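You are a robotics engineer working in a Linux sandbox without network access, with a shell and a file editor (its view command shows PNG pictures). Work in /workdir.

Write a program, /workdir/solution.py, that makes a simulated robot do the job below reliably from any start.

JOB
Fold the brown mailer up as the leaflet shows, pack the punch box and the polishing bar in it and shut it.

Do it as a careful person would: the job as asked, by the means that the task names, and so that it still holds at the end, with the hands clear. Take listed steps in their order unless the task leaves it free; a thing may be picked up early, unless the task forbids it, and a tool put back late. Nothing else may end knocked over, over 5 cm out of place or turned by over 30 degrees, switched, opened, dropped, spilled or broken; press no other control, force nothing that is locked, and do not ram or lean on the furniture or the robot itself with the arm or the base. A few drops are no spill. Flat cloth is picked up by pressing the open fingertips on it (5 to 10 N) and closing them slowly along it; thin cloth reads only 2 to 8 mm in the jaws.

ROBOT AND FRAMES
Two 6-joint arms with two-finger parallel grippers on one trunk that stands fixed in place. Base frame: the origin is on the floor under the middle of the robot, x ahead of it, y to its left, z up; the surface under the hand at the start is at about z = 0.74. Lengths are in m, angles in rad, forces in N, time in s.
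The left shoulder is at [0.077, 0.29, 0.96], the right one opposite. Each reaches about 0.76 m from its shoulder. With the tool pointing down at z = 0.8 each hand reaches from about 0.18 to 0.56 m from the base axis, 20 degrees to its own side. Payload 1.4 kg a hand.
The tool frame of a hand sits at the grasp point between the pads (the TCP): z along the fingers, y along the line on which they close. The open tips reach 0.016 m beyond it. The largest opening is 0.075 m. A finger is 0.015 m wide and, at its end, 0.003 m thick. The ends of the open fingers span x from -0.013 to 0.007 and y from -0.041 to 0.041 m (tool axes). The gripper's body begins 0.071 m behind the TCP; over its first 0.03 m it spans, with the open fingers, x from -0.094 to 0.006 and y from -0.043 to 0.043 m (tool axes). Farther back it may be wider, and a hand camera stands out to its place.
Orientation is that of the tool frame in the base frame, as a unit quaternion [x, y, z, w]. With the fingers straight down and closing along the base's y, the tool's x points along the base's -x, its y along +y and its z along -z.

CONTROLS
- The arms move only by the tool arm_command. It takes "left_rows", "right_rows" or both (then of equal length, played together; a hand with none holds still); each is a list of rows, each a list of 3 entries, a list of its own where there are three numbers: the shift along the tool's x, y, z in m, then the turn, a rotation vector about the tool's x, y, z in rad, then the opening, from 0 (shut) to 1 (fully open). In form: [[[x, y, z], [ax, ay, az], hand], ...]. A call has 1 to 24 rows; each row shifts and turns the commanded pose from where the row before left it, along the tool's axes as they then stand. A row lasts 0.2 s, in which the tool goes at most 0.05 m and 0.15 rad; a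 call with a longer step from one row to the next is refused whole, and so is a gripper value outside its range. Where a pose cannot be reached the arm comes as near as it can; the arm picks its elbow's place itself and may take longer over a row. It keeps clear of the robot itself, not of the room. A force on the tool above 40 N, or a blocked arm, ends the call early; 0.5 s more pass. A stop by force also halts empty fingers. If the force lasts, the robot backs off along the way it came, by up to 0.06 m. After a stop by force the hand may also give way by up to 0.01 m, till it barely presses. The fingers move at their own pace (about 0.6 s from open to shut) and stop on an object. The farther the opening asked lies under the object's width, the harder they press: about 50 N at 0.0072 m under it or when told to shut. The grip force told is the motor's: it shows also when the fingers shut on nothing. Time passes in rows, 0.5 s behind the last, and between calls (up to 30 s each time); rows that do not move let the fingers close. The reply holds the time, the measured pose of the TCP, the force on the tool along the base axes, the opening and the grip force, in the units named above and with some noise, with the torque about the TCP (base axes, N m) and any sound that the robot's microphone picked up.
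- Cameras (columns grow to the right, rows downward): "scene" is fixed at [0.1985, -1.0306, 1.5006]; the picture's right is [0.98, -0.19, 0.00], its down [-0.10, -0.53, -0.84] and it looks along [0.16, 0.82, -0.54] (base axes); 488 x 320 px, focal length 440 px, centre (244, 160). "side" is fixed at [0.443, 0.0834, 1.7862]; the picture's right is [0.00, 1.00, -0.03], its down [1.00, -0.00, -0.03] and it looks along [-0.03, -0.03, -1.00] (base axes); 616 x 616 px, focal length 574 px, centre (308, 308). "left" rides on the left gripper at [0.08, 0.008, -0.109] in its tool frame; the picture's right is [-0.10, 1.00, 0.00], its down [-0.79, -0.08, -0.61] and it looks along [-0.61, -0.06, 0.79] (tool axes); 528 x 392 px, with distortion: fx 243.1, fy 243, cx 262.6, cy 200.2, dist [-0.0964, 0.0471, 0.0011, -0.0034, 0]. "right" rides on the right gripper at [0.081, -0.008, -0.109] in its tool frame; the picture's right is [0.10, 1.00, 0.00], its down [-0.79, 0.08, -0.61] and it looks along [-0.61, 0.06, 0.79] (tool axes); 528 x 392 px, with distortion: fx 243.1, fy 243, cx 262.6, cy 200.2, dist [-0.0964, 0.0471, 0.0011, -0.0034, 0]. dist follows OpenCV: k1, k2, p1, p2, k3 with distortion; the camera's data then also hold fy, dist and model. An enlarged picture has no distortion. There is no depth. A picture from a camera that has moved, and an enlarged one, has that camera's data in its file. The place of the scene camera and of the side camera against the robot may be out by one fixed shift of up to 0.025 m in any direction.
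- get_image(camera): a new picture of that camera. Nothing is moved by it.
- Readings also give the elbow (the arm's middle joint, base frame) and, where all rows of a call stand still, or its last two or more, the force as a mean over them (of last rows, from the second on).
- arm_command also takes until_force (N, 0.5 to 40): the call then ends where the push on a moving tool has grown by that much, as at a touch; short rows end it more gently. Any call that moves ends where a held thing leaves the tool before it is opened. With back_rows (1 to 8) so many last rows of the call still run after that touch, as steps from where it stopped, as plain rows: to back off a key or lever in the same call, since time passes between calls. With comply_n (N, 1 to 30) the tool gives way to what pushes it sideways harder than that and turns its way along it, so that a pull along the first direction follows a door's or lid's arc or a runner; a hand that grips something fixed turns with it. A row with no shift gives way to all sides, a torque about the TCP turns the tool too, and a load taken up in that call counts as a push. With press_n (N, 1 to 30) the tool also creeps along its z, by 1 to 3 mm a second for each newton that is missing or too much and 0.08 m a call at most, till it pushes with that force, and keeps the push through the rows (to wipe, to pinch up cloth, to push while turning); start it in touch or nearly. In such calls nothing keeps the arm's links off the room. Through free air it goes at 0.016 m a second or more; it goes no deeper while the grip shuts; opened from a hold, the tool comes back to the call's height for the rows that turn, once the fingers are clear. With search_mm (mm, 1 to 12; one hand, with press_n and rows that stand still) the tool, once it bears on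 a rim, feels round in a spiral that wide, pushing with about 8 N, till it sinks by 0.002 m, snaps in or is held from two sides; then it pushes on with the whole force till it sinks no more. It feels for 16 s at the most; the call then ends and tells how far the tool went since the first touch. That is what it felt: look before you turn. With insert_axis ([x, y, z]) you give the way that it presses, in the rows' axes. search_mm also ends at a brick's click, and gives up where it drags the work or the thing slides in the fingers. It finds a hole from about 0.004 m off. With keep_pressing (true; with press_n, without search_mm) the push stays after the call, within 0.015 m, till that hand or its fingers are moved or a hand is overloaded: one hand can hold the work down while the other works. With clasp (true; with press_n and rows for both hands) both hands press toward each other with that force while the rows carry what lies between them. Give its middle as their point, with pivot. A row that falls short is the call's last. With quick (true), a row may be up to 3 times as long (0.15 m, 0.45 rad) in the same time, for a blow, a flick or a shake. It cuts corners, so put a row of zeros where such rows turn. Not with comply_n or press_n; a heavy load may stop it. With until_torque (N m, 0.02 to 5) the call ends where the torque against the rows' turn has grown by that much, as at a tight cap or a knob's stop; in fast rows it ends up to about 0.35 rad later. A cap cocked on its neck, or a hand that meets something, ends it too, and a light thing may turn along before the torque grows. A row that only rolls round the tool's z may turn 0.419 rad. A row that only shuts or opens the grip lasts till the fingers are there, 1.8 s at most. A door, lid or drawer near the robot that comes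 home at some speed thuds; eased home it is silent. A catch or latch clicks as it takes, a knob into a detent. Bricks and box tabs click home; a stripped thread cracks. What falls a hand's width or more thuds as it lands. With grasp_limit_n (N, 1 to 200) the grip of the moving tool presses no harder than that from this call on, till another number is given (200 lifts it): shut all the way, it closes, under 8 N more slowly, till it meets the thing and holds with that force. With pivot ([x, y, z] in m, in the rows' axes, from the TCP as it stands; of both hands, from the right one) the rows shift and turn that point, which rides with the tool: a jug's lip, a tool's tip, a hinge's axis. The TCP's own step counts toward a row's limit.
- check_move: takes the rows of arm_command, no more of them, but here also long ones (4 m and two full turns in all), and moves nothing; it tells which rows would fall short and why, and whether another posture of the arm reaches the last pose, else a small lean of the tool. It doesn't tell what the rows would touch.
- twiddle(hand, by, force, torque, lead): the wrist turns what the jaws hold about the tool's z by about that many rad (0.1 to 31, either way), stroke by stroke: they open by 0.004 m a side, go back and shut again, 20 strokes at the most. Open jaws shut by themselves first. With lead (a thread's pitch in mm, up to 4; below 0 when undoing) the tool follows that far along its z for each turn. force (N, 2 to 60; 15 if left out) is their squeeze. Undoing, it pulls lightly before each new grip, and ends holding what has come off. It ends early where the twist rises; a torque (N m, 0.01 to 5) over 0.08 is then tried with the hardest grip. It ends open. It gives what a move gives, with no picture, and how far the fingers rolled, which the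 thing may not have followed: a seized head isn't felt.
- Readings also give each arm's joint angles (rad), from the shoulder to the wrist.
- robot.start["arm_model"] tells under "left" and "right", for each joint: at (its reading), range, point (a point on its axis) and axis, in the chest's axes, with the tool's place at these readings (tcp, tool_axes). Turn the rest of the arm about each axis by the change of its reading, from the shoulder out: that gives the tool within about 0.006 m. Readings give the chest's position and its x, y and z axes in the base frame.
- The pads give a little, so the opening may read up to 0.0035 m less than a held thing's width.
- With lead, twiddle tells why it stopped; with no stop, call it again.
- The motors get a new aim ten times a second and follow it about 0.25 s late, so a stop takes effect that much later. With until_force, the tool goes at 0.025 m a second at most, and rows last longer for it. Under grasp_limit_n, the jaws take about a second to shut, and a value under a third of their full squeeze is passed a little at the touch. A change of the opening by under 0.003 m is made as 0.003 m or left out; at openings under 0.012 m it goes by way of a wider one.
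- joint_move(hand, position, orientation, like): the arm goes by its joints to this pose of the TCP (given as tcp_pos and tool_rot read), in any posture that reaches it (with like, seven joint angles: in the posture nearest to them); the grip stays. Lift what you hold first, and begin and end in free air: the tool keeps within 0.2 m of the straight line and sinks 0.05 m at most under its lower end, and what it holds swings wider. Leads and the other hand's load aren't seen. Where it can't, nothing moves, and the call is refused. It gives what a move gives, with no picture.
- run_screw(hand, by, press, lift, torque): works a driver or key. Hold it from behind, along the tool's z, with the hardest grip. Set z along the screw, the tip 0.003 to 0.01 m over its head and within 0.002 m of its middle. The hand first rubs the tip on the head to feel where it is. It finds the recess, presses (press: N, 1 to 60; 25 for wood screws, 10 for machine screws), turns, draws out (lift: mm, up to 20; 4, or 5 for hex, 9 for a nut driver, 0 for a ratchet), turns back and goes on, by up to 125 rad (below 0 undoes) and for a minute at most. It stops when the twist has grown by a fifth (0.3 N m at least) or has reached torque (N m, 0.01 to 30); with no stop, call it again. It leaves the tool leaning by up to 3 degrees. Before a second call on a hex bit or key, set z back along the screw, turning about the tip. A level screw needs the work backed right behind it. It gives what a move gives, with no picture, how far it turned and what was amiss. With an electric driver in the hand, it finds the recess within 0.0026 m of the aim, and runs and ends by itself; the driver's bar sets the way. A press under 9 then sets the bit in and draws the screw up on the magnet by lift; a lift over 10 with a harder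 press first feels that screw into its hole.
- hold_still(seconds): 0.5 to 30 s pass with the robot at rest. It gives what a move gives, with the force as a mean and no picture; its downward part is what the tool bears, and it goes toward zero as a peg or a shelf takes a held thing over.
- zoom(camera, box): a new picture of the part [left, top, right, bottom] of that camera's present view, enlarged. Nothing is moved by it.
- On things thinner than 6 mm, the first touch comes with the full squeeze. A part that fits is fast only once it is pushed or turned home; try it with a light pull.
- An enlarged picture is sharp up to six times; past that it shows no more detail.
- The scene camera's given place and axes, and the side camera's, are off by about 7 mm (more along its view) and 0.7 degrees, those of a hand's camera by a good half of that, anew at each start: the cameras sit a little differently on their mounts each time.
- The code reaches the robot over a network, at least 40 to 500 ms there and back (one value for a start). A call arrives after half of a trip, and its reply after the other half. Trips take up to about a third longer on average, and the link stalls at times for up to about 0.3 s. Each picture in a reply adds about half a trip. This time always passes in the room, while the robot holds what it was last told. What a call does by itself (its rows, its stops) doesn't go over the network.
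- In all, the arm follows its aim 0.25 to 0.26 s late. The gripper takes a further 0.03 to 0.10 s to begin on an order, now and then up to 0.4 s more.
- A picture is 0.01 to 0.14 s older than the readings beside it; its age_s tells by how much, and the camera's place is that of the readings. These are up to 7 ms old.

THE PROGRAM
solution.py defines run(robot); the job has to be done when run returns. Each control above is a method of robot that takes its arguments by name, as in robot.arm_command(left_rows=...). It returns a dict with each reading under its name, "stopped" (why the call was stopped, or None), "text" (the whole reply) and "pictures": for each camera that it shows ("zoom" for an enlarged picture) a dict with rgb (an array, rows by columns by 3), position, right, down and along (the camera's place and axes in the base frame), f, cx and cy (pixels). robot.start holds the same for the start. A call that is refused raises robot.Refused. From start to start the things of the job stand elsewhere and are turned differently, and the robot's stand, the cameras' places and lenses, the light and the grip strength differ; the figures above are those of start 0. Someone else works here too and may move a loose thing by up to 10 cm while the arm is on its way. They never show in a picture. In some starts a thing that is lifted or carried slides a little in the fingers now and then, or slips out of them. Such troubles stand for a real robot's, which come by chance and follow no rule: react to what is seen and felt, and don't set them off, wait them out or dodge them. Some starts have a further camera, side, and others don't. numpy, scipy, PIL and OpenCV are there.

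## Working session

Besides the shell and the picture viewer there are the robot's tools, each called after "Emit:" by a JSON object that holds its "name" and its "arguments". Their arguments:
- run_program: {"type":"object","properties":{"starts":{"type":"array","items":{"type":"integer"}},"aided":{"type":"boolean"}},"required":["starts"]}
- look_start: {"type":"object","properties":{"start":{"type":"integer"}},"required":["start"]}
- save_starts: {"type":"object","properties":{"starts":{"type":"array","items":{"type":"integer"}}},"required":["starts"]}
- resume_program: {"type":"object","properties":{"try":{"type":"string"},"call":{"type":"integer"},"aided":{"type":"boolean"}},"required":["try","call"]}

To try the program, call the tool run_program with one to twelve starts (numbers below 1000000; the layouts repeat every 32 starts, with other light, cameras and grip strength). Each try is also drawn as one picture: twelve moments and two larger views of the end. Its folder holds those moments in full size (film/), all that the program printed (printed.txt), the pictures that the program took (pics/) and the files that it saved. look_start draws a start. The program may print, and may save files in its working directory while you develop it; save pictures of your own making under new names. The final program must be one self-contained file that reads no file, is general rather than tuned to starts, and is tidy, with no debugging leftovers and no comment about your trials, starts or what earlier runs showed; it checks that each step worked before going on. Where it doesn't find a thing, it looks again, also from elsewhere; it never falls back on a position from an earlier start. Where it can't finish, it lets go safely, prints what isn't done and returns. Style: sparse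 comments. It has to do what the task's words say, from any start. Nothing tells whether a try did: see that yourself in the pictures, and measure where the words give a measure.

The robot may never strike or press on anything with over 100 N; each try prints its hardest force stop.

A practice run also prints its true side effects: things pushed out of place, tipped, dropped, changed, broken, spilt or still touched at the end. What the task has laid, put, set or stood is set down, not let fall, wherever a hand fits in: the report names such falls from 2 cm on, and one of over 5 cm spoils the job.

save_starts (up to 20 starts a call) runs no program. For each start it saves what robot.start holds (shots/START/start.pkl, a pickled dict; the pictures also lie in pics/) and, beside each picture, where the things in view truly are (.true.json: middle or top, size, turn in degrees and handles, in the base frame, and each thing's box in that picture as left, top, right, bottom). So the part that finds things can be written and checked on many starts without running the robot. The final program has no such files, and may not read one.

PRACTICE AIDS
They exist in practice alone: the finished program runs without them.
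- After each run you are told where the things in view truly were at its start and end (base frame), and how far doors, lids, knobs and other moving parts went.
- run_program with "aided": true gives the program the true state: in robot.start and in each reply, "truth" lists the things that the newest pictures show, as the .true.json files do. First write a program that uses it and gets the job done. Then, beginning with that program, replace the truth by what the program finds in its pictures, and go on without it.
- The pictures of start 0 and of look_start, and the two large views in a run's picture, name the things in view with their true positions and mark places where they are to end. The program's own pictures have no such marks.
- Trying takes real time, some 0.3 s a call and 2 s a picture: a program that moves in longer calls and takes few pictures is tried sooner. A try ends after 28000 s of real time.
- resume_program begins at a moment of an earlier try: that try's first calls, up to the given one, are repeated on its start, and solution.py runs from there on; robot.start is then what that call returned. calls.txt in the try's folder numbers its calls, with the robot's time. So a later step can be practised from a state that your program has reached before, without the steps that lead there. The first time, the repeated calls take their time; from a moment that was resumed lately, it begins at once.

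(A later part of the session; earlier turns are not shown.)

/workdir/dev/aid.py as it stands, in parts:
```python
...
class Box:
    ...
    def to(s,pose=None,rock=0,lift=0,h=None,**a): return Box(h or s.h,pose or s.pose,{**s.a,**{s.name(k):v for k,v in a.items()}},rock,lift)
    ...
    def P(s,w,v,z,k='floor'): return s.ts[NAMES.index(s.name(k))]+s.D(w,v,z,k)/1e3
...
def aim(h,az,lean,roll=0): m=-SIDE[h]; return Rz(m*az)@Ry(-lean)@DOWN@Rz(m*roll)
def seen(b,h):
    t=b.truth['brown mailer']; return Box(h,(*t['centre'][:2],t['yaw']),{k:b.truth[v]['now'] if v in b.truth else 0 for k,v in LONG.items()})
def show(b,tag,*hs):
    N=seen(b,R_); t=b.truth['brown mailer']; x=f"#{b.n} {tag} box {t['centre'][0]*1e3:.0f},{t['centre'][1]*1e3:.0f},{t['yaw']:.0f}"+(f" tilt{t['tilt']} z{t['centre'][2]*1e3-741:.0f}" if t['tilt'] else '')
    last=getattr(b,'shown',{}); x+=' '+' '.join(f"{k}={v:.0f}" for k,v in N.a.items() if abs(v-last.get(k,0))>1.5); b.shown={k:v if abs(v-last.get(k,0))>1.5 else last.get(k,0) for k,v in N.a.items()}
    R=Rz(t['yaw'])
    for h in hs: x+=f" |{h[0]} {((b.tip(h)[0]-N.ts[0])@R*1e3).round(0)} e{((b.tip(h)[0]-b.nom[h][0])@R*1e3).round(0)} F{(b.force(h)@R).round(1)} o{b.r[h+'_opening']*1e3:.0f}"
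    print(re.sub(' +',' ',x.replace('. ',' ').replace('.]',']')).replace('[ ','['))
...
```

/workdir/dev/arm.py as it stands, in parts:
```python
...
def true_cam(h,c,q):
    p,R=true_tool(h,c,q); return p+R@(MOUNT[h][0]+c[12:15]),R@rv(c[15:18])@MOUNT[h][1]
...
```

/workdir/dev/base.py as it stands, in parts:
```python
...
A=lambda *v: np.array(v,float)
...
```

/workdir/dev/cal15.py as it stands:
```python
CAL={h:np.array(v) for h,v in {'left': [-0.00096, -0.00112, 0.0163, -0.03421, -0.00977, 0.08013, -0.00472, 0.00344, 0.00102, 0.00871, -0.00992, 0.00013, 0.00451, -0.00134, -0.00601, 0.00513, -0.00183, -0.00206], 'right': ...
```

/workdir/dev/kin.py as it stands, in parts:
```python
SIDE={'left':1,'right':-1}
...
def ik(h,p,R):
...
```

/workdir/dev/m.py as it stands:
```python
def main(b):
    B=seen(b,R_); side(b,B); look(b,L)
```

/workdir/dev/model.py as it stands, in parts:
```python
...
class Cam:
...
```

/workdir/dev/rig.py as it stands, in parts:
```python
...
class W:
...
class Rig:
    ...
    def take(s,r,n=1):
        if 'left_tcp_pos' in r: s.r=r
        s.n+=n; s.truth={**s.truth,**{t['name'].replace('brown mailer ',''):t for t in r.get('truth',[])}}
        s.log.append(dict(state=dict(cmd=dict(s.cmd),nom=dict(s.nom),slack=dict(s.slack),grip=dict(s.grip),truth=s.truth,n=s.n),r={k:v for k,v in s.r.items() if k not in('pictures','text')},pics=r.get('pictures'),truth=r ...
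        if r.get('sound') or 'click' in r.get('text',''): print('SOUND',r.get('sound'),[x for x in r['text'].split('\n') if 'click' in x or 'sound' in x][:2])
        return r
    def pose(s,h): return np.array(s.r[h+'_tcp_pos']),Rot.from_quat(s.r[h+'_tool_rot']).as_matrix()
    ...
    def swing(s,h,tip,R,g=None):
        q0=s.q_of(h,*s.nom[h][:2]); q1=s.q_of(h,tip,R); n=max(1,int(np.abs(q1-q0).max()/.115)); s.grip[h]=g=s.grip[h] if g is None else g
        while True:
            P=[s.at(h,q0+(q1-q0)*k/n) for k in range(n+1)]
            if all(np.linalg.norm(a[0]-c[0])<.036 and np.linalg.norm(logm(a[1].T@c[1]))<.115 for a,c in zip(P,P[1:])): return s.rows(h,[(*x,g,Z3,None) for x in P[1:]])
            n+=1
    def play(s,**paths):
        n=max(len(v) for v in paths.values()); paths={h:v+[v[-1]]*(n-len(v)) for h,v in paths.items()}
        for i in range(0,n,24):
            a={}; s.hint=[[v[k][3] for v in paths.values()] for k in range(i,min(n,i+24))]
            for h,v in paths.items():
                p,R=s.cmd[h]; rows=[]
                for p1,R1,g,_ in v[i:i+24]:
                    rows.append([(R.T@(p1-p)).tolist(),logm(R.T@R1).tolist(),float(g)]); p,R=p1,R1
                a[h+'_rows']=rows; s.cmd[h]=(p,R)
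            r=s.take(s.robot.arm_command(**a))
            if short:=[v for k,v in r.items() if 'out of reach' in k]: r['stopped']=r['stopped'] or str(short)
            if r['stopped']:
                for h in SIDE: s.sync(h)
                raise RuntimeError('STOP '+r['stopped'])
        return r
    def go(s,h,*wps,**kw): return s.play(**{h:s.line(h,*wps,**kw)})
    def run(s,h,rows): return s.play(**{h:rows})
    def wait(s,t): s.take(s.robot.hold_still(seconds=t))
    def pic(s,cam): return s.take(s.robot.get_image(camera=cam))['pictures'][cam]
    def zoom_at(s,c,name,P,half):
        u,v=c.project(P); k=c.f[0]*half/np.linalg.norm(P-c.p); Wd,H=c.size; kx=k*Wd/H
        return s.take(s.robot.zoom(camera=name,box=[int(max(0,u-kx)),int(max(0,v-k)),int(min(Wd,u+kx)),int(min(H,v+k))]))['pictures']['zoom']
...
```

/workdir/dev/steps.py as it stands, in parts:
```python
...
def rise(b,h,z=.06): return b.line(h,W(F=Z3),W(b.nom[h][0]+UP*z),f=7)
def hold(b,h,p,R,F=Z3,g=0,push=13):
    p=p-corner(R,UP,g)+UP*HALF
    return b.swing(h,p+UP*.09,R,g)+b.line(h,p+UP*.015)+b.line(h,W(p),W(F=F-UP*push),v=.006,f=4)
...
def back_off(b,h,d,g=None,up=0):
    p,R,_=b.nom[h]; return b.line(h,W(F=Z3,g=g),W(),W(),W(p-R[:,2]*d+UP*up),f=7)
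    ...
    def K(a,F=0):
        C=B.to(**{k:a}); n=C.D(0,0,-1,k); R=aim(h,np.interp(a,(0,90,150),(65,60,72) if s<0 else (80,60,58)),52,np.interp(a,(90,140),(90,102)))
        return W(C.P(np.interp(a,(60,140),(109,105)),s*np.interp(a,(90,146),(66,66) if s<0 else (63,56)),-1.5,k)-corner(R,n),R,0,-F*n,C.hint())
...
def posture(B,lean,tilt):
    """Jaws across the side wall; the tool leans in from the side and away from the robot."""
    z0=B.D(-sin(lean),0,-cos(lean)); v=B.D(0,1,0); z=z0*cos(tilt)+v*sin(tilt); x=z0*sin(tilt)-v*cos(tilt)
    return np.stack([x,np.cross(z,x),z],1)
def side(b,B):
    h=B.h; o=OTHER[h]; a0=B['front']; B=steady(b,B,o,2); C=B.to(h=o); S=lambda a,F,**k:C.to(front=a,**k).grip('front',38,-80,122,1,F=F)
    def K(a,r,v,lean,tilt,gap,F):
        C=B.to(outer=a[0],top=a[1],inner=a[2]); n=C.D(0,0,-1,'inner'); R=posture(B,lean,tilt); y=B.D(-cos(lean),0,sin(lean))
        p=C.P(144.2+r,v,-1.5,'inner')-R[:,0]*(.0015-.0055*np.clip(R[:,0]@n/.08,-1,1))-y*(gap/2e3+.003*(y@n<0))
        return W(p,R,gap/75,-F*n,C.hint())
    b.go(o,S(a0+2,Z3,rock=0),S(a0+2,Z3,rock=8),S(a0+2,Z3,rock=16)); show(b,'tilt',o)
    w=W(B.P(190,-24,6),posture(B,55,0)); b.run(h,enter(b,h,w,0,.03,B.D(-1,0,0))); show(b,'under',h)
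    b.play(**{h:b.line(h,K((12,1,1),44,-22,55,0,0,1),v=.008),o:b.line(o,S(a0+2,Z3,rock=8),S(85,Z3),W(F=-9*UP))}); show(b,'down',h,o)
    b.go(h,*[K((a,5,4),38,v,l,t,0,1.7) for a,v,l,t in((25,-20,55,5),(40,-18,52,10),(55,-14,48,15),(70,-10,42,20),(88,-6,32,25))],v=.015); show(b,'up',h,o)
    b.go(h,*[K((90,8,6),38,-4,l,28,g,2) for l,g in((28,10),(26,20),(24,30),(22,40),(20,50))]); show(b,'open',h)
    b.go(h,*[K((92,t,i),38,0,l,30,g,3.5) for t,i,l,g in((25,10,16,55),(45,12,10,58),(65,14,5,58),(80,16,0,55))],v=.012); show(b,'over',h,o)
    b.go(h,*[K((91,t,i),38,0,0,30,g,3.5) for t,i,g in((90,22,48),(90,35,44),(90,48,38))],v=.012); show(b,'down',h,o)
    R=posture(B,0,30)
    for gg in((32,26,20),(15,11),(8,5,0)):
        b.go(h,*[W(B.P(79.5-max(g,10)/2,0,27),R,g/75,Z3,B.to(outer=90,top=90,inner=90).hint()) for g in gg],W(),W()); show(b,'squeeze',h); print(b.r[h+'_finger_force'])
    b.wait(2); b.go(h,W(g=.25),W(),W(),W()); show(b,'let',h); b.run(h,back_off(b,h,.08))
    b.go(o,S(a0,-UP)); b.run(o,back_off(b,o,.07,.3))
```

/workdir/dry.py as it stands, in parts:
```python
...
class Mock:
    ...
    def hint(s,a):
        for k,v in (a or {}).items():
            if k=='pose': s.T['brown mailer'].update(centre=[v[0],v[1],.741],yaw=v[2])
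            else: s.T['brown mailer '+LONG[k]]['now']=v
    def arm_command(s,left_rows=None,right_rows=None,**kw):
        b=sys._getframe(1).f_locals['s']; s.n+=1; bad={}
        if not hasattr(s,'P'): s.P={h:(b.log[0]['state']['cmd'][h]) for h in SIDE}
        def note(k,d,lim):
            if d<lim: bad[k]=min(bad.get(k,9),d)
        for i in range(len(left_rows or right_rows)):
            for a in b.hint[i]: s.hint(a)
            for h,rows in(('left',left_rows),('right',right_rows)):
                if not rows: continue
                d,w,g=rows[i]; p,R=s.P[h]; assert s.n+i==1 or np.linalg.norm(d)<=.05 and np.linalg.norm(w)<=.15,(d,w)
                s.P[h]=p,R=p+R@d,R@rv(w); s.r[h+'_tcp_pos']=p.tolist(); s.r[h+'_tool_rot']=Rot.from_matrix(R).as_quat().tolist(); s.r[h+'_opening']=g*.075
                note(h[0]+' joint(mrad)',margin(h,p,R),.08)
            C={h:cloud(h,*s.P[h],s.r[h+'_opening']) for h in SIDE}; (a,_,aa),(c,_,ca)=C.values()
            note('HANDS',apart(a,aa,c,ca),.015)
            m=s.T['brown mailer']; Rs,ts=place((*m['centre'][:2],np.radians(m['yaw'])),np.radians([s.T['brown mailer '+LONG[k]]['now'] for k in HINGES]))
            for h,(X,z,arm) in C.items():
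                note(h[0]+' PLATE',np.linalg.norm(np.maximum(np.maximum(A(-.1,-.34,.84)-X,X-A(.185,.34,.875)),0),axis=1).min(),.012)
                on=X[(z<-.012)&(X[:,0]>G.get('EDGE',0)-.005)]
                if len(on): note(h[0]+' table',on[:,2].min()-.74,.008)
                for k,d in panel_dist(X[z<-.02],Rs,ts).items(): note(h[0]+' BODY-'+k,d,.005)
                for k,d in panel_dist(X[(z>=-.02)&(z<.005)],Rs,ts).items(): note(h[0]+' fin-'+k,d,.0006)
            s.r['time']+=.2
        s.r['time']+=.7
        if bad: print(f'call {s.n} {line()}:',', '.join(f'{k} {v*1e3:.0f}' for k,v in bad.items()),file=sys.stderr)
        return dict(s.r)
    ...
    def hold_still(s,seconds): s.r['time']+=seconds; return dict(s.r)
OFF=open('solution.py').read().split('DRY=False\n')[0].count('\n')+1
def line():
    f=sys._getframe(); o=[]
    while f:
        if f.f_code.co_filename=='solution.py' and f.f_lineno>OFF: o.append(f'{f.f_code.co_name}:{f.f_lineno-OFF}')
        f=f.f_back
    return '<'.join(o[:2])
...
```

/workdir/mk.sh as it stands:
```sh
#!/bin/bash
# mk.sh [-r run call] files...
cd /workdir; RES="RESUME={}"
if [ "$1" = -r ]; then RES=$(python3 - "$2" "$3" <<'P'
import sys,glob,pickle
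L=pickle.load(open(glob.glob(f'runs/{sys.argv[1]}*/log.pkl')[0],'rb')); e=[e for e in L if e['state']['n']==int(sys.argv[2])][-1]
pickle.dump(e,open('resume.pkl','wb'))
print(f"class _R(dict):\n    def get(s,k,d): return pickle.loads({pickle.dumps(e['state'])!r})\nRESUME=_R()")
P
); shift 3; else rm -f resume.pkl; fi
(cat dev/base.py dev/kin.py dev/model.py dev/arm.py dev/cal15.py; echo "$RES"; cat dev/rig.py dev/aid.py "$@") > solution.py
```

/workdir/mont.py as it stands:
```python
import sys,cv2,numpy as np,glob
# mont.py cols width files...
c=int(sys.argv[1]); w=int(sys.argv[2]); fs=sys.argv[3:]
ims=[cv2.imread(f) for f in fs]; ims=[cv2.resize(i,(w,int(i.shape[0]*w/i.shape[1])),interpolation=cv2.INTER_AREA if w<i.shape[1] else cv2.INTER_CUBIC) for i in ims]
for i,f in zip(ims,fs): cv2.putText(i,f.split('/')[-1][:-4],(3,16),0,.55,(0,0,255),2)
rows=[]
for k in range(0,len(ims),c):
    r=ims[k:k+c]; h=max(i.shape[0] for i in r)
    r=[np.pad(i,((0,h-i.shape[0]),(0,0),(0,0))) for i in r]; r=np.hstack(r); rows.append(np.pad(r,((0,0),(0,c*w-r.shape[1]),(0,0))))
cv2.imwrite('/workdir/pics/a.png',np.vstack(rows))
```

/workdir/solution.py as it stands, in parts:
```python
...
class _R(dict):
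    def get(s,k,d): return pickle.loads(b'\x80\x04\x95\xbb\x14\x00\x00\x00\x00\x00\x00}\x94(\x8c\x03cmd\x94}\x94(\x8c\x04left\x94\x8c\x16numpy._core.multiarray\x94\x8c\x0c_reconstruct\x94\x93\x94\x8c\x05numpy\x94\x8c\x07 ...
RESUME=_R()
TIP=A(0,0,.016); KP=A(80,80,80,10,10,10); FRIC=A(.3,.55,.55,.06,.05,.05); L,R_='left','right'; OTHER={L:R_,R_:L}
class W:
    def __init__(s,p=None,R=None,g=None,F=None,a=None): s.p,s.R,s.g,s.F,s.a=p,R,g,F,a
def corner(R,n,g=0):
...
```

```bash
cd /workdir && python3 - <<'E'
s=open('dev/steps.py').read()
i=s.index("    b.go(h,*[K((a,5,4),38,v,l,t,0,1.7)")
s=s[:i]+'''    b.go(h,*[K((a,5,4),38,v,l,t,0,1.7) for a,v,l,t in((25,-20,55,3),(40,-18,55,6),(55,-14,52,10),(70,-10,48,14),(88,-6,45,18))],v=.015); show(b,'up',h,o)
    b.go(h,*[K((90,8,6),38,-4,l,20,g,2) for l,g in((44,10),(43,20),(42,30),(41,40),(40,50),(40,60))]); show(b,'open',h)
    b.go(h,*[K((92,t,i),36,0,l,22,g,3.5) for t,i,l,g in((25,10,40,62),(45,12,38,64),(65,14,35,66),(80,16,32,66))],v=.012); show(b,'over',h,o)
    b.go(o,S(a0,-UP)); b.run(o,back_off(b,o,.07,.3)+b.swing(o,A(.33,.3*SIDE[o],.95),aim(o,50,15),0)); show(b,'alone',h)
    b.go(h,*[K((91,t,i),36,0,l,t_,g,3.5) for t,i,g,l,t_ in((88,22,56,24,26),(90,35,47,16,30),(90,48,38,10,30))],v=.012); show(b,'down',h)
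    R=posture(B,0,30)
    for gg in((32,26,20),(15,11),(8,5,0)):
        b.go(h,*[W(B.P(79.5-max(g,10)/2,0,29),R,g/75,Z3,B.to(outer=90,top=90,inner=90).hint()) for g in gg],W(),W()); show(b,'squeeze',h); print(b.r[h+'_finger_force'])
    b.wait(2); b.go(h,W(g=.25),W(),W(),W()); show(b,'let',h); b.run(h,back_off(b,h,.08))
'''
open('dev/steps.py','w').write(s)
E
./mk.sh -r 035 96 dev/steps.py dev/m.py && python3 dry.py 2>&1 | sed 's/l BODY-front 3, l fin-front 0//'
```

```text
call 1 steady:75<side:86: 
call 2 side:91<main:104: 
call 4 side:93<main:104: , r fin-innerR 0
call 5 side:94<main:104: , r fin-innerR 0
call 6 side:95<main:104: 
call 7 side:96<main:104: , r fin-innerR 0
call 8 side:97<main:104: 
call 11 side:101<main:104: r BODY-outerR 0, r BODY-topR 1, r fin-outerR 0
call 12 side:101<main:104: r BODY-outerR 0, r BODY-topR 2, r fin-outerR 0, r BODY-innerR 1
call 13 side:101<main:104: r BODY-outerR 0, r BODY-topR 0, r BODY-innerR 0, r fin-fearR 0, r fin-outerR 0, r fin-topR 0, r fin-innerR 0
call 14 side:102<main:104: r BODY-outerR 4, r BODY-innerR 4
call 15 side:102<main:104: r BODY-outerR 4, r BODY-innerR 4
dry ok 16 calls 285 s
```

Emit:
{"name": "resume_program", "arguments": {"try": "035_start15", "call": 96, "aided": true}}

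```text
start 15: the program ran to its end; ended at 275 s after 12 calls; force stops 0; side effects: mailer right side is still touched; mailer right inner is still touched; picture: runs/036_start15/film.png
truly, at the start (base frame, m): brown mailer middle [0.432, 0.01, 0.741], turned -82.0 degrees; punch box middle [0.43, 0.319, 0.748], turned -140.0 degrees; brown mailer inside top [0.436, 0.011, 0.743], turned -82.0 degrees; polishing bar middle [0.533, -0.288, 0.748], turned -51.0 degrees; brown mailer left front ear middle [0.343, 0.093, 0.741], turned to -0.0 degrees (shut 90.0, open 0.0); brown mailer left outer wall middle [0.416, 0.117, 0.741], turned to -0.0 degrees (shut 90.0, open 0.0); brown mailer left wall top middle [0.411, 0.149, 0.741], turned to -0.0 degrees (shut 90.0, open 0.0); brown mailer left inner wall middle [0.407, 0.181, 0.741], turned to -0.0 degrees (shut 90.0, open 0.0); brown mailer front wall middle [0.356, -0.001, 0.741], turned to 0.0 degrees (shut 90.0, open 0.0); brown mailer left back ear middle [0.493, 0.116, 0.741], turned to 0.0 degrees (shut 90.0, open 0.0); brown mailer right front ear middle [0.372, -0.096, 0.741], turned to -0.0 degrees (shut 90.0, open 0.0); brown mailer back wall middle [0.509, 0.021, 0.741], turned to -0.0 degrees (shut 90.0, open 0.0); brown mailer right outer wall middle [0.448, -0.097, 0.741], turned to -0.0 degrees (shut 90.0, open 0.0); brown mailer left lid wing middle [0.57, 0.12, 0.741], turned to 0.0 degrees (shut 90.0, open 0.0); brown mailer right wall top middle [0.453, -0.129, 0.741], turned to -0.0 degrees (shut 90.0, open 0.0); brown mailer right back ear middle [0.521, -0.073, 0.741], turned to 0.0 degrees (shut 90.0, open 0.0)
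truly, at the end (base frame, m): brown mailer middle [0.436, 0.008, 0.742], turned -88.0 degrees; punch box middle [0.43, 0.319, 0.748], turned -140.0 degrees; brown mailer inside top [0.44, 0.008, 0.744], turned -88.0 degrees; polishing bar middle [0.533, -0.288, 0.748], turned -51.0 degrees; brown mailer right inner wall middle [0.439, -0.064, 0.775], turned to 112.4 degrees (shut 90.0, open 0.0); brown mailer right outer wall middle [0.439, -0.07, 0.772], turned to 90.0 degrees (shut 90.0, open 0.0); brown mailer right wall top middle [0.44, -0.067, 0.803], turned to 67.6 degrees (shut 90.0, open 0.0); brown mailer right front ear middle [0.408, -0.069, 0.774], turned to 89.5 degrees (shut 90.0, open 0.0); brown mailer right back ear middle [0.478, -0.066, 0.776], turned to 89.5 degrees (shut 90.0, open 0.0); brown mailer front wall middle [0.385, 0.006, 0.772], turned to 81.6 degrees (shut 90.0, open 0.0); brown mailer back wall middle [0.495, 0.01, 0.769], turned to 67.9 degrees (shut 90.0, open 0.0); brown mailer right lid wing middle [0.514, -0.077, 0.842], turned to 0.2 degrees (shut 90.0, open 0.0); brown mailer lid middle [0.511, 0.011, 0.842], turned to 16.9 degrees (shut 90.0, open 0.0); brown mailer left front ear middle [0.402, 0.08, 0.773], turned to 94.6 degrees (shut 90.0, open 0.0); brown mailer left back ear middle [0.472, 0.084, 0.775], turned to 91.0 degrees (shut 90.0, open 0.0); brown mailer tuck flap middle [0.518, 0.011, 0.913], turned to 0.7 degrees (shut 90.0, open 0.0)
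truly, parts that move: brown mailer left front ear turns from 90 (shut) to 0 (open) degrees: -0 at the start, -1.3 to 163.7 on the way, 94.6 at the end; brown mailer left outer wall turns from 90 (shut) to 0 (open) degrees: -0 at the start, -0 to 0.6 on the way, 0.6 at the end; brown mailer left wall top turns from 90 (shut) to 0 (open) degrees: -0 at the start, -0 to -0 on the way, -0 at the end; brown mailer left inner wall turns from 90 (shut) to 0 (open) degrees: -0 at the start, -0 to -0 on the way, -0 at the end; brown mailer front wall turns from 90 (shut) to 0 (open) degrees: 0 at the start, 0 to 89.3 on the way, 81.6 at the end; brown mailer left back ear turns from 90 (shut) to 0 (open) degrees: 0 at the start, 0 to 157.6 on the way, 91 at the end; brown mailer right front ear turns from 90 (shut) to 0 (open) degrees: -0 at the start, -1.3 to 161.9 on the way, 89.5 at the end; brown mailer back wall turns from 90 (shut) to 0 (open) degrees: -0 at the start, -0 to 77.5 on the way, 67.9 at the end
#98 tilt box 439,4,-88 tilt17 z15 front=79 back=68 lid=18 fearL=95 bearL=91 fearR=94 bearR=89 |l [-39 -43 59] e[1 0 1] F[-0 -0.2 0.3] o2
#99 under box 439,6,-88 tilt16 z14 |r [190 -28 6] e[0 -1 -0] F[-0.8 0.1 -0.5] o0
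#100 down box 439,8,-87 front=85 outerR=9 topR=6 innerR=5 |r [188 -28 23] e[-1 -1 2] F[-0.5 0.1 0.6] o0 |l [-40 -53 31] e[-3 -0 -2] F[0.3 0 -8.7] o2
#101 up box 439,8,-87 outerR=86 |r [78 -6 105] e[-4 -2 1] F[-1 0.6 -0.5] o0 |l [-40 -53 31] e[-3 -0 -2] F[0.3 0 -8.7] o2
#102 open box 439,8,-87 bearR=91 outerR=91 topR=7 innerR=6 |r [93 -5 86] e[-5 -3 2] F[-0.7 0.3 -0.2] o60
#103 over box 439,8,-87 bearR=89 topR=92 innerR=16 |r [68 -5 36] e[3 -7 -6] F[-0.4 0.9 -4.4] o66 |l [-40 -53 31] e[-3 -0 -2] F[0.3 0 -8.7] o2
#105 alone box 436,7,-87 front=83 innerR=19 |r [68 -4 35] e[4 -9 -7] F[-0.7 1.2 -4.3] o66
#106 down box 437,-10,-86 fearR=91 outerR=89 innerR=50 |r [62 -3 27] e[13 -7 -6] F[0.8 1 -3.3] o38
#107 squeeze box 437,8,-87 tilt1 z1 fearR=89 innerR=74 |r [70 -2 30] e[-1 -0 1] F[0.2 0.2 0.1] o20
5.3
ERR STOP stopped in row 4 (right hand): the held thing left the tool; the commanded pose is now the measured one
```

```bash
cd /workdir && tail -5 runs/036_start15/calls.txt | cut -c1-400; python3 - <<'E'
import pickle
L=pickle.load(open('runs/036_start15/log.pkl','rb'))
for e in L[-3:]:
    print({k:v for k,v in e['r'].items() if k!='truth' and 'left' not in k and 'chest' not in k})
for t in L[-1]['truth']: print(t)
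E
python3 mont.py 2 640 runs/036_start15/film/0[5-9]* runs/036_start15/film/11*
```

```text
104 266.0 s arm_command
105 269.4 s arm_command
106 271.1 s arm_command
107 272.9 s arm_command
108 274.6 s arm_command
{'stopped': None, 'time': 271.1, 'right_tcp_pos': [0.4309, -0.0691, 0.7845], 'right_tool_rot': [0.021, 0.965, 0.075, 0.249], 'right_contact_force': [-7.1, -6.5, 3.6], 'right_torque': [0.14, -0.1, 0.13], 'right_opening': 0.0384, 'right_finger_force': 0.0, 'right_joint angles': [0.559, 0.574, 0.0, 1.963, 0.098, 1.716, 0.564], 'right_elbow': [0.1981, -0.2131, 1.1818], "right joints allow a turn about the tool's z of": [1.396, -2.618]}
{'stopped': None, 'time': 272.9, 'right_tcp_pos': [0.4299, -0.0573, 0.7871], 'right_tool_rot': [-0.001, 0.964, 0.019, 0.265], 'right_contact_force': [1.6, 2.6, -1.2], 'right_mean force': [3.64, 3.92, -1.21], 'right_torque': [0.02, -0.01, -0.01], 'right_opening': 0.0198, 'right_finger_force': 5.3, 'right_joint angles': [0.632, 0.606, 0.0, 1.885, 0.183, 1.847, 0.564], 'right_elbow': [0.197, -0.1991, 1.177], "right joints allow a turn about the tool's z of": [1.396, -2.618]}
{'stopped': 'stopped in row 4 (right hand): the held thing left the tool; the commanded pose is now the measured one', 'time': 274.6, 'right_tcp_pos': [0.4284, -0.0625, 0.7876], 'right_tool_rot': [-0.001, 0.964, 0.019, 0.264], 'right_contact_force': [-0.6, -0.1, 0.5], 'right_mean force': [1.2, 1.01, -0.28], 'right_torque': [0.02, -0.01, 0.0], 'right_opening': 0.0084, 'right_finger_force': 42.7, 'right_joint angles': [0.623, 0.592, 0.0, 1.906, 0.176, 1.841, 0.557], 'right_elbow': [0.196, -0.2018, 1.1791], "right joints allow a turn about the tool's z of": [1.396, -2.618], 'stopped in row 4 (right hand)': 'the held thing left the tool; the commanded pose is now the measured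 one'}
{'name': 'brown mailer', 'centre': [0.436, 0.008, 0.742], 'size': [0.156, 0.095, 0.003], 'yaw': -88.0, 'tilt': 1, 'foot_top_z': [0.74, 0.745]}
{'name': 'punch box', 'centre': [0.43, 0.319, 0.748], 'size': [0.105, 0.036, 0.017], 'yaw': -140.0, 'tilt': 0, 'foot_top_z': [0.74, 0.757]}
{'name': 'brown mailer inside', 'top': [0.44, 0.008, 0.744], 'size': [0.112, 0.068], 'yaw': -88.0}
{'name': 'polishing bar', 'centre': [0.533, -0.288, 0.748], 'size': [0.095, 0.036, 0.017], 'yaw': -51.0, 'tilt': 0, 'foot_top_z': [0.74, 0.757]}
{'name': 'brown mailer right inner wall', 'centre': [0.439, -0.064, 0.775], 'handles': [[0.439, -0.064, 0.754]], 'moves': 'turns', 'axis': [-1.0, -0.04, 0.01], 'pivot': [0.44, -0.064, 0.804], 'now': 112.4, 'shut_open': [90.0, 0.0]}
{'name': 'brown mailer right outer wall', 'centre': [0.439, -0.07, 0.772], 'moves': 'turns', 'axis': [-1.0, -0.04, 0.01], 'pivot': [0.439, -0.071, 0.743], 'now': 90.0, 'shut_open': [90.0, 0.0]}
{'name': 'brown mailer right wall top', 'centre': [0.44, -0.067, 0.803], 'moves': 'turns', 'axis': [-1.0, -0.04, 0.01], 'pivot': [0.44, -0.07, 0.802], 'now': 67.6, 'shut_open': [90.0, 0.0]}
{'name': 'brown mailer right front ear', 'centre': [0.408, -0.069, 0.774], 'handles': [[0.423, -0.068, 0.772]], 'moves': 'turns', 'axis': [-0.14, 0.0, 0.99], 'pivot': [0.387, -0.069, 0.773], 'now': 89.5, 'shut_open': [90.0, 0.0]}
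{'name': 'brown mailer right back ear', 'centre': [0.478, -0.066, 0.776], 'handles': [[0.463, -0.066, 0.778]], 'moves': 'turns', 'axis': [-0.39, -0.02, -0.92], 'pivot': [0.498, -0.065, 0.77], 'now': 89.5, 'shut_open': [90.0, 0.0]}
{'name': 'brown mailer front wall', 'centre': [0.385, 0.006, 0.772], 'moves': 'turns', 'axis': [-0.04, 1.0, 0.0], 'pivot': [0.389, 0.006, 0.743], 'now': 81.6, 'shut_open': [90.0, 0.0]}
{'name': 'brown mailer back wall', 'centre': [0.495, 0.01, 0.769], 'moves': 'turns', 'axis': [0.04, -1.0, 0.0], 'pivot': [0.483, 0.01, 0.742], 'now': 67.9, 'shut_open': [90.0, 0.0]}
{'name': 'brown mailer right lid wing', 'centre': [0.514, -0.077, 0.842], 'handles': [[0.516, -0.098, 0.851]], 'moves': 'turns', 'axis': [-0.1, -0.01, -0.99], 'pivot': [0.513, -0.056, 0.841], 'now': 0.2, 'shut_open': [90.0, 0.0]}
{'name': 'brown mailer lid', 'centre': [0.511, 0.011, 0.842], 'moves': 'turns', 'axis': [0.04, -1.0, 0.0], 'pivot': [0.506, 0.011, 0.796], 'now': 16.9, 'shut_open': [90.0, 0.0]}
{'name': 'brown mailer left front ear', 'centre': [0.402, 0.08, 0.773], 'handles': [[0.417, 0.079, 0.772]], 'moves': 'turns', 'axis': [0.14, 0.0, -0.99], 'pivot': [0.381, 0.081, 0.773], 'now': 94.6, 'shut_open': [90.0, 0.0]}
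{'name': 'brown mailer left back ear', 'centre': [0.472, 0.084, 0.775], 'handles': [[0.457, 0.083, 0.778]], 'moves': 'turns', 'axis': [0.39, 0.02, 0.92], 'pivot': [0.492, 0.085, 0.77], 'now': 91.0, 'shut_open': [90.0, 0.0]}
{'name': 'brown mailer tuck flap', 'centre': [0.518, 0.011, 0.913], 'handles': [[0.519, 0.012, 0.931]], 'moves': 'turns', 'axis': [0.04, -1.0, 0.0], 'pivot': [0.516, 0.011, 0.887], 'now': 0.7, 'shut_open': [90.0, 0.0]}
```

View /workdir/pics/a.png

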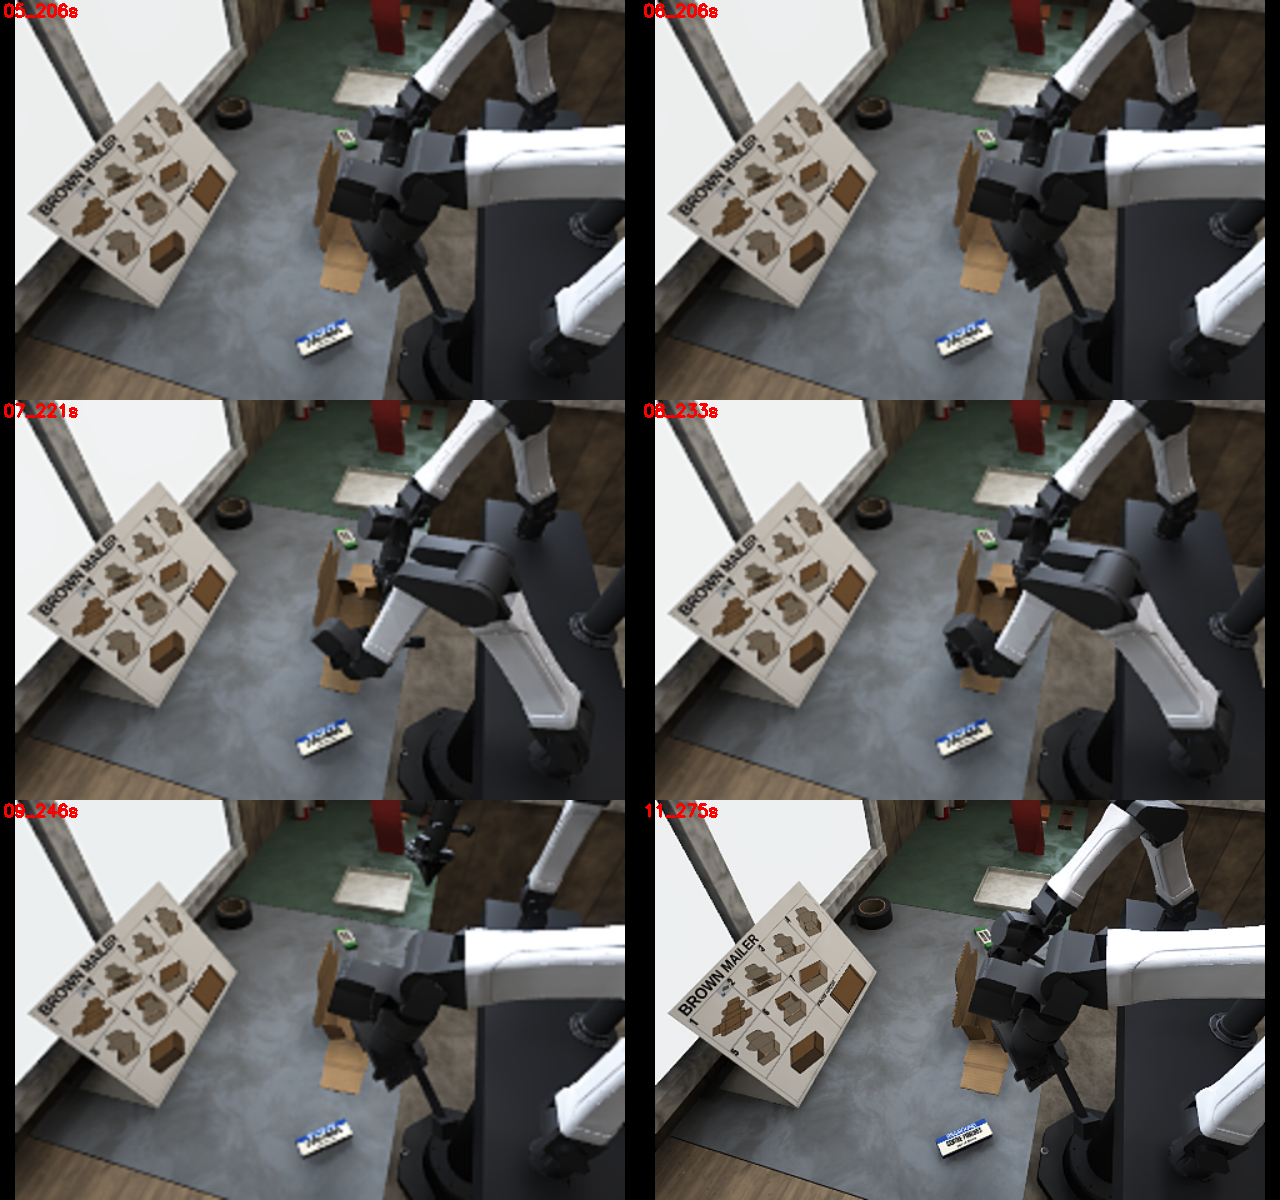

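```bash
cd /workdir
cat >> dev/aid.py <<'E'
def hcam(b,h):
    c=Cam(b.log[0]['pics'][h] if b.log[0]['pics'] and h in b.log[0]['pics'] else b.pic(h)); c.p,c.R=true_cam(h,CAL[h],ik(h,*b.pose(h))); return c
def soft(b,f,*a,**k):
    try: return f(*a,**k)
    except RuntimeError as e:
        if 'STOP' not in str(e): raise
        print(e)
E
python3 - <<'E'
s=open('/workdir/dev/aid.py').read()
i=s.index('def hcam'); t=s[i:]; s=s[:i].replace('DRY=False\n','')+t+'DRY=False\n'
open('/workdir/dev/aid.py','w').write(s)
E
cat > dev/m.py <<'E'
def main(b):
    B=seen(b,R_); h=R_; c=hcam(b,L); Z=lambda:b.zoom_at(c,L,B.P(70,0,25),.05)
    Z()
    for g in(11,14,20):
        soft(b,b.go,h,W(g=g/75),W(),W(),W()); show(b,'g%d'%g,h); print(b.r[h+'_finger_force']); Z()
E
./mk.sh -r 036 108 dev/steps.py dev/m.py && python3 dry.py 2>&1 | tail -3
```

```text
call 2 main:107: r BODY-outerR 3, r BODY-topR 2, r BODY-innerR 1
call 3 main:107: r BODY-innerR 4
dry ok 3 calls 279 s
```

Emit:
{"name": "resume_program", "arguments": {"try": "036_start15", "call": 108, "aided": true}}

```text
start 15: the program ran to its end; ended at 280 s after 8 calls; force stops 0; side effects: none; picture: runs/037_start15/film.png
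truly, at the start (base frame, m): brown mailer middle [0.432, 0.01, 0.741], turned -82.0 degrees; punch box middle [0.43, 0.319, 0.748], turned -140.0 degrees; brown mailer inside top [0.436, 0.011, 0.743], turned -82.0 degrees; polishing bar middle [0.533, -0.288, 0.748], turned -51.0 degrees; brown mailer left front ear middle [0.343, 0.093, 0.741], turned to -0.0 degrees (shut 90.0, open 0.0); brown mailer left outer wall middle [0.416, 0.117, 0.741], turned to -0.0 degrees (shut 90.0, open 0.0); brown mailer left wall top middle [0.411, 0.149, 0.741], turned to -0.0 degrees (shut 90.0, open 0.0); brown mailer left inner wall middle [0.407, 0.181, 0.741], turned to -0.0 degrees (shut 90.0, open 0.0); brown mailer front wall middle [0.356, -0.001, 0.741], turned to 0.0 degrees (shut 90.0, open 0.0); brown mailer left back ear middle [0.493, 0.116, 0.741], turned to 0.0 degrees (shut 90.0, open 0.0); brown mailer right front ear middle [0.372, -0.096, 0.741], turned to -0.0 degrees (shut 90.0, open 0.0); brown mailer back wall middle [0.509, 0.021, 0.741], turned to -0.0 degrees (shut 90.0, open 0.0); brown mailer right outer wall middle [0.448, -0.097, 0.741], turned to -0.0 degrees (shut 90.0, open 0.0); brown mailer left lid wing middle [0.57, 0.12, 0.741], turned to 0.0 degrees (shut 90.0, open 0.0); brown mailer right wall top middle [0.453, -0.129, 0.741], turned to -0.0 degrees (shut 90.0, open 0.0); brown mailer right back ear middle [0.521, -0.073, 0.741], turned to 0.0 degrees (shut 90.0, open 0.0)
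truly, at the end (base frame, m): brown mailer middle [0.436, 0.007, 0.741], turned -87.0 degrees; punch box middle [0.43, 0.319, 0.748], turned -140.0 degrees; brown mailer inside top [0.44, 0.007, 0.743], turned -87.0 degrees; polishing bar middle [0.533, -0.288, 0.748], turned -51.0 degrees; brown mailer right inner wall middle [0.439, -0.063, 0.774], turned to 104.4 degrees (shut 90.0, open 0.0); brown mailer right outer wall middle [0.44, -0.072, 0.771], turned to 89.5 degrees (shut 90.0, open 0.0); brown mailer right wall top middle [0.44, -0.069, 0.802], turned to 70.8 degrees (shut 90.0, open 0.0); brown mailer right front ear middle [0.408, -0.07, 0.772], turned to 89.3 degrees (shut 90.0, open 0.0); brown mailer right back ear middle [0.478, -0.067, 0.775], turned to 89.2 degrees (shut 90.0, open 0.0); brown mailer front wall middle [0.384, 0.004, 0.77], turned to 81.3 degrees (shut 90.0, open 0.0); brown mailer back wall middle [0.494, 0.009, 0.769], turned to 68.0 degrees (shut 90.0, open 0.0); brown mailer right lid wing middle [0.514, -0.078, 0.842], turned to 0.2 degrees (shut 90.0, open 0.0); brown mailer lid middle [0.51, 0.01, 0.842], turned to 16.9 degrees (shut 90.0, open 0.0); brown mailer left front ear middle [0.401, 0.078, 0.772], turned to 94.6 degrees (shut 90.0, open 0.0); brown mailer left back ear middle [0.471, 0.083, 0.775], turned to 90.9 degrees (shut 90.0, open 0.0); brown mailer tuck flap middle [0.516, 0.01, 0.913], turned to 0.7 degrees (shut 90.0, open 0.0)
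truly, parts that move: brown mailer left front ear turns from 90 (shut) to 0 (open) degrees: -0 at the start, -0 to 95 on the way, 94.6 at the end; brown mailer left outer wall turns from 90 (shut) to 0 (open) degrees: -0 at the start, -0 to 0.6 on the way, 0.6 at the end; brown mailer left wall top turns from 90 (shut) to 0 (open) degrees: -0 at the start, -0 to -0 on the way, -0 at the end; brown mailer left inner wall turns from 90 (shut) to 0 (open) degrees: -0 at the start, -0 to -0 on the way, -0 at the end; brown mailer front wall turns from 90 (shut) to 0 (open) degrees: 0 at the start, 0 to 85 on the way, 81.3 at the end; brown mailer left back ear turns from 90 (shut) to 0 (open) degrees: 0 at the start, 0 to 91.3 on the way, 90.9 at the end; brown mailer right front ear turns from 90 (shut) to 0 (open) degrees: -0 at the start, -0 to 94 on the way, 89.3 at the end; brown mailer back wall turns from 90 (shut) to 0 (open) degrees: -0 at the start, -0 to 68.3 on the way, 68 at the end
#111 g11 box 436,8,-88 tilt1 z1 front=82 back=68 lid=17 fearL=95 bearL=91 fearR=90 bearR=90 outerR=90 topR=68 innerR=112 |r [75 -2 30] e[-1 -2 1] F[0 0.5 -0.6] o8
42.6
#113 g14 box 436,7,-87 topR=71 innerR=104 |r [74 -3 30] e[-1 -2 1] F[0 0.5 -0.6] o15
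0.1
#115 g20 box 436,7,-87 |r [74 -3 30] e[-1 -2 1] F[0 0.6 -0.7] o20
0.0
```

```bash
cd /workdir && python3 mont.py 2 600 runs/037_start15/pics/*zoom*.png; ls runs/037_start15/pics
```

```text
151_left.json
151_left.png
152_zoom.json
152_zoom.png
155_zoom.json
155_zoom.png
157_zoom.json
157_zoom.png
159_zoom.json
159_zoom.png
```

View /workdir/pics/a.png

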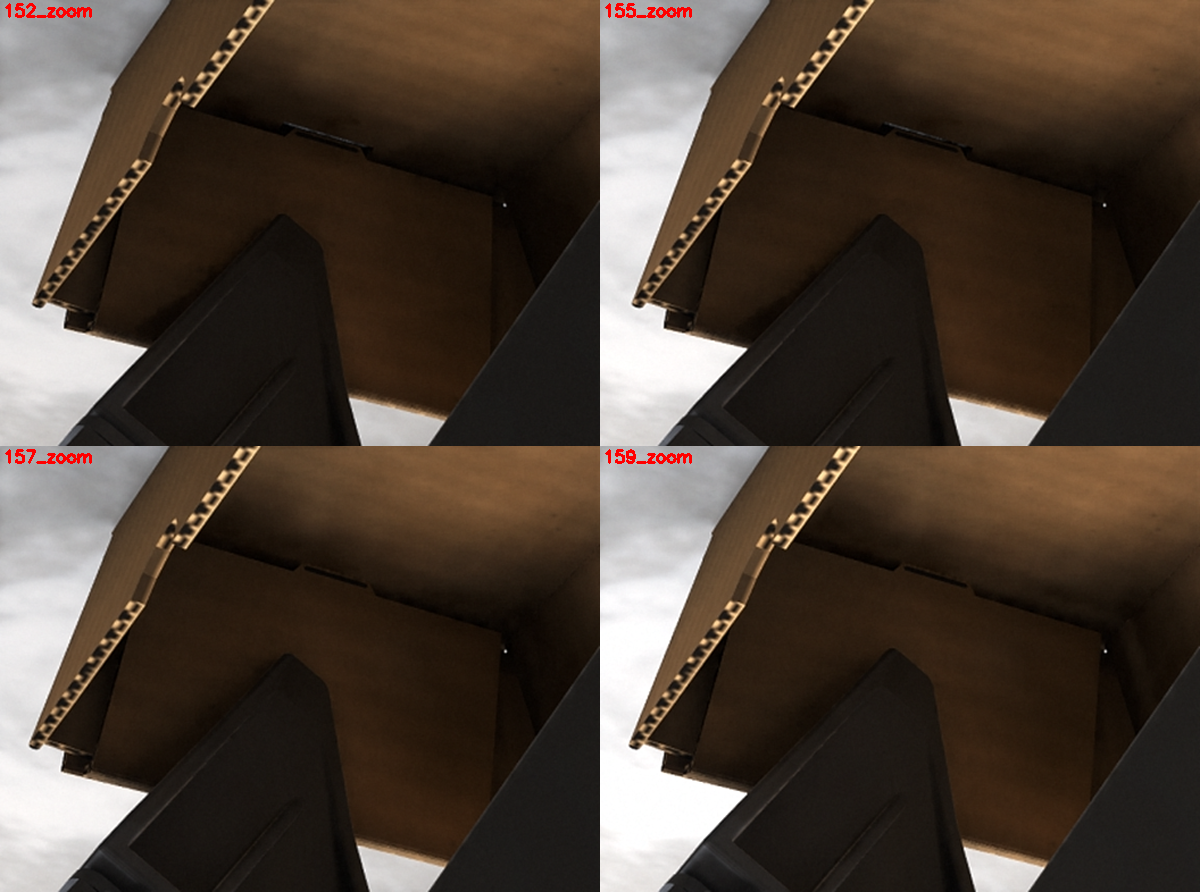

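```bash
cd /workdir && python3 - <<'E'
s=open('dev/rig.py').read()
s=s.replace("def play(s,**paths):","def play(s,opt={},**paths):").replace("s.robot.arm_command(**a)","s.robot.arm_command(**a,**opt)")
s=s.replace("def run(s,h,rows): return s.play(**{h:rows})","def run(s,h,rows,**opt): return s.play(opt,**{h:rows})")
s=s.replace("""        if r.get('sound') or 'click' in r.get('text',''): print('SOUND',r.get('sound'),[x for x in r['text'].split('\\n') if 'click' in x or 'sound' in x][:2])""","""        if n and (x:={k:v for k,v in r.items() if not re.match('left[_ ]|right[_ ]|chest|time|stopped|text|truth|pictures',k)}): print('EXTRA',str(x)[:300])""")
open('dev/rig.py','w').write(s)
s=open('dry.py').read()
s=s.replace("Rot.from_matrix(R).as_quat().tolist(); s.r[h+'_opening']=g*.075","Rot.from_matrix(R).as_quat().tolist(); s.r[h+'_opening']=g*.075")
open('dry.py','w').write(s)
E
cat > dev/m.py <<'E'
def main(b):
    B=seen(b,R_); h=R_; c=hcam(b,L); Z=lambda:b.zoom_at(c,L,B.P(70,0,25),.05)
    def S(t): 
        N=seen(b,h); show(b,t,h); print('   ',N['outer'],N['top'],N['inner'],b.r[h+'_finger_force'])
    for f in(6,9,13):
        soft(b,b.run,h,b.line(h,W(g=0),*[W()]*8),grasp_limit_n=f); S('f%d'%f); Z()
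    print(b.r.get('text'))
    soft(b,b.go,h,W(g=.25),W(),W(),W()); S('open'); b.run(h,back_off(b,h,.06)); B=seen(b,h)
    R=posture(B,0,30); b.run(h,hold(b,h,B.P(74.5,0,60),R,push=5),grasp_limit_n=200); S('p5')
    for f in(10,16): b.go(h,W(F=-f*UP),W()); S('p%d'%f)
    b.run(h,rise(b,h)); S('free'); Z()
E
./mk.sh -r 036 107 dev/steps.py dev/m.py && python3 dry.py 2>&1 | tail -3
```

```text
call 4 main:110: r BODY-outerR 0, r BODY-topR 1, r fin-outerR 0
call 5 main:110: r BODY-outerR 0, r BODY-topR 1, r fin-outerR 0
dry ok 9 calls 291 s
```

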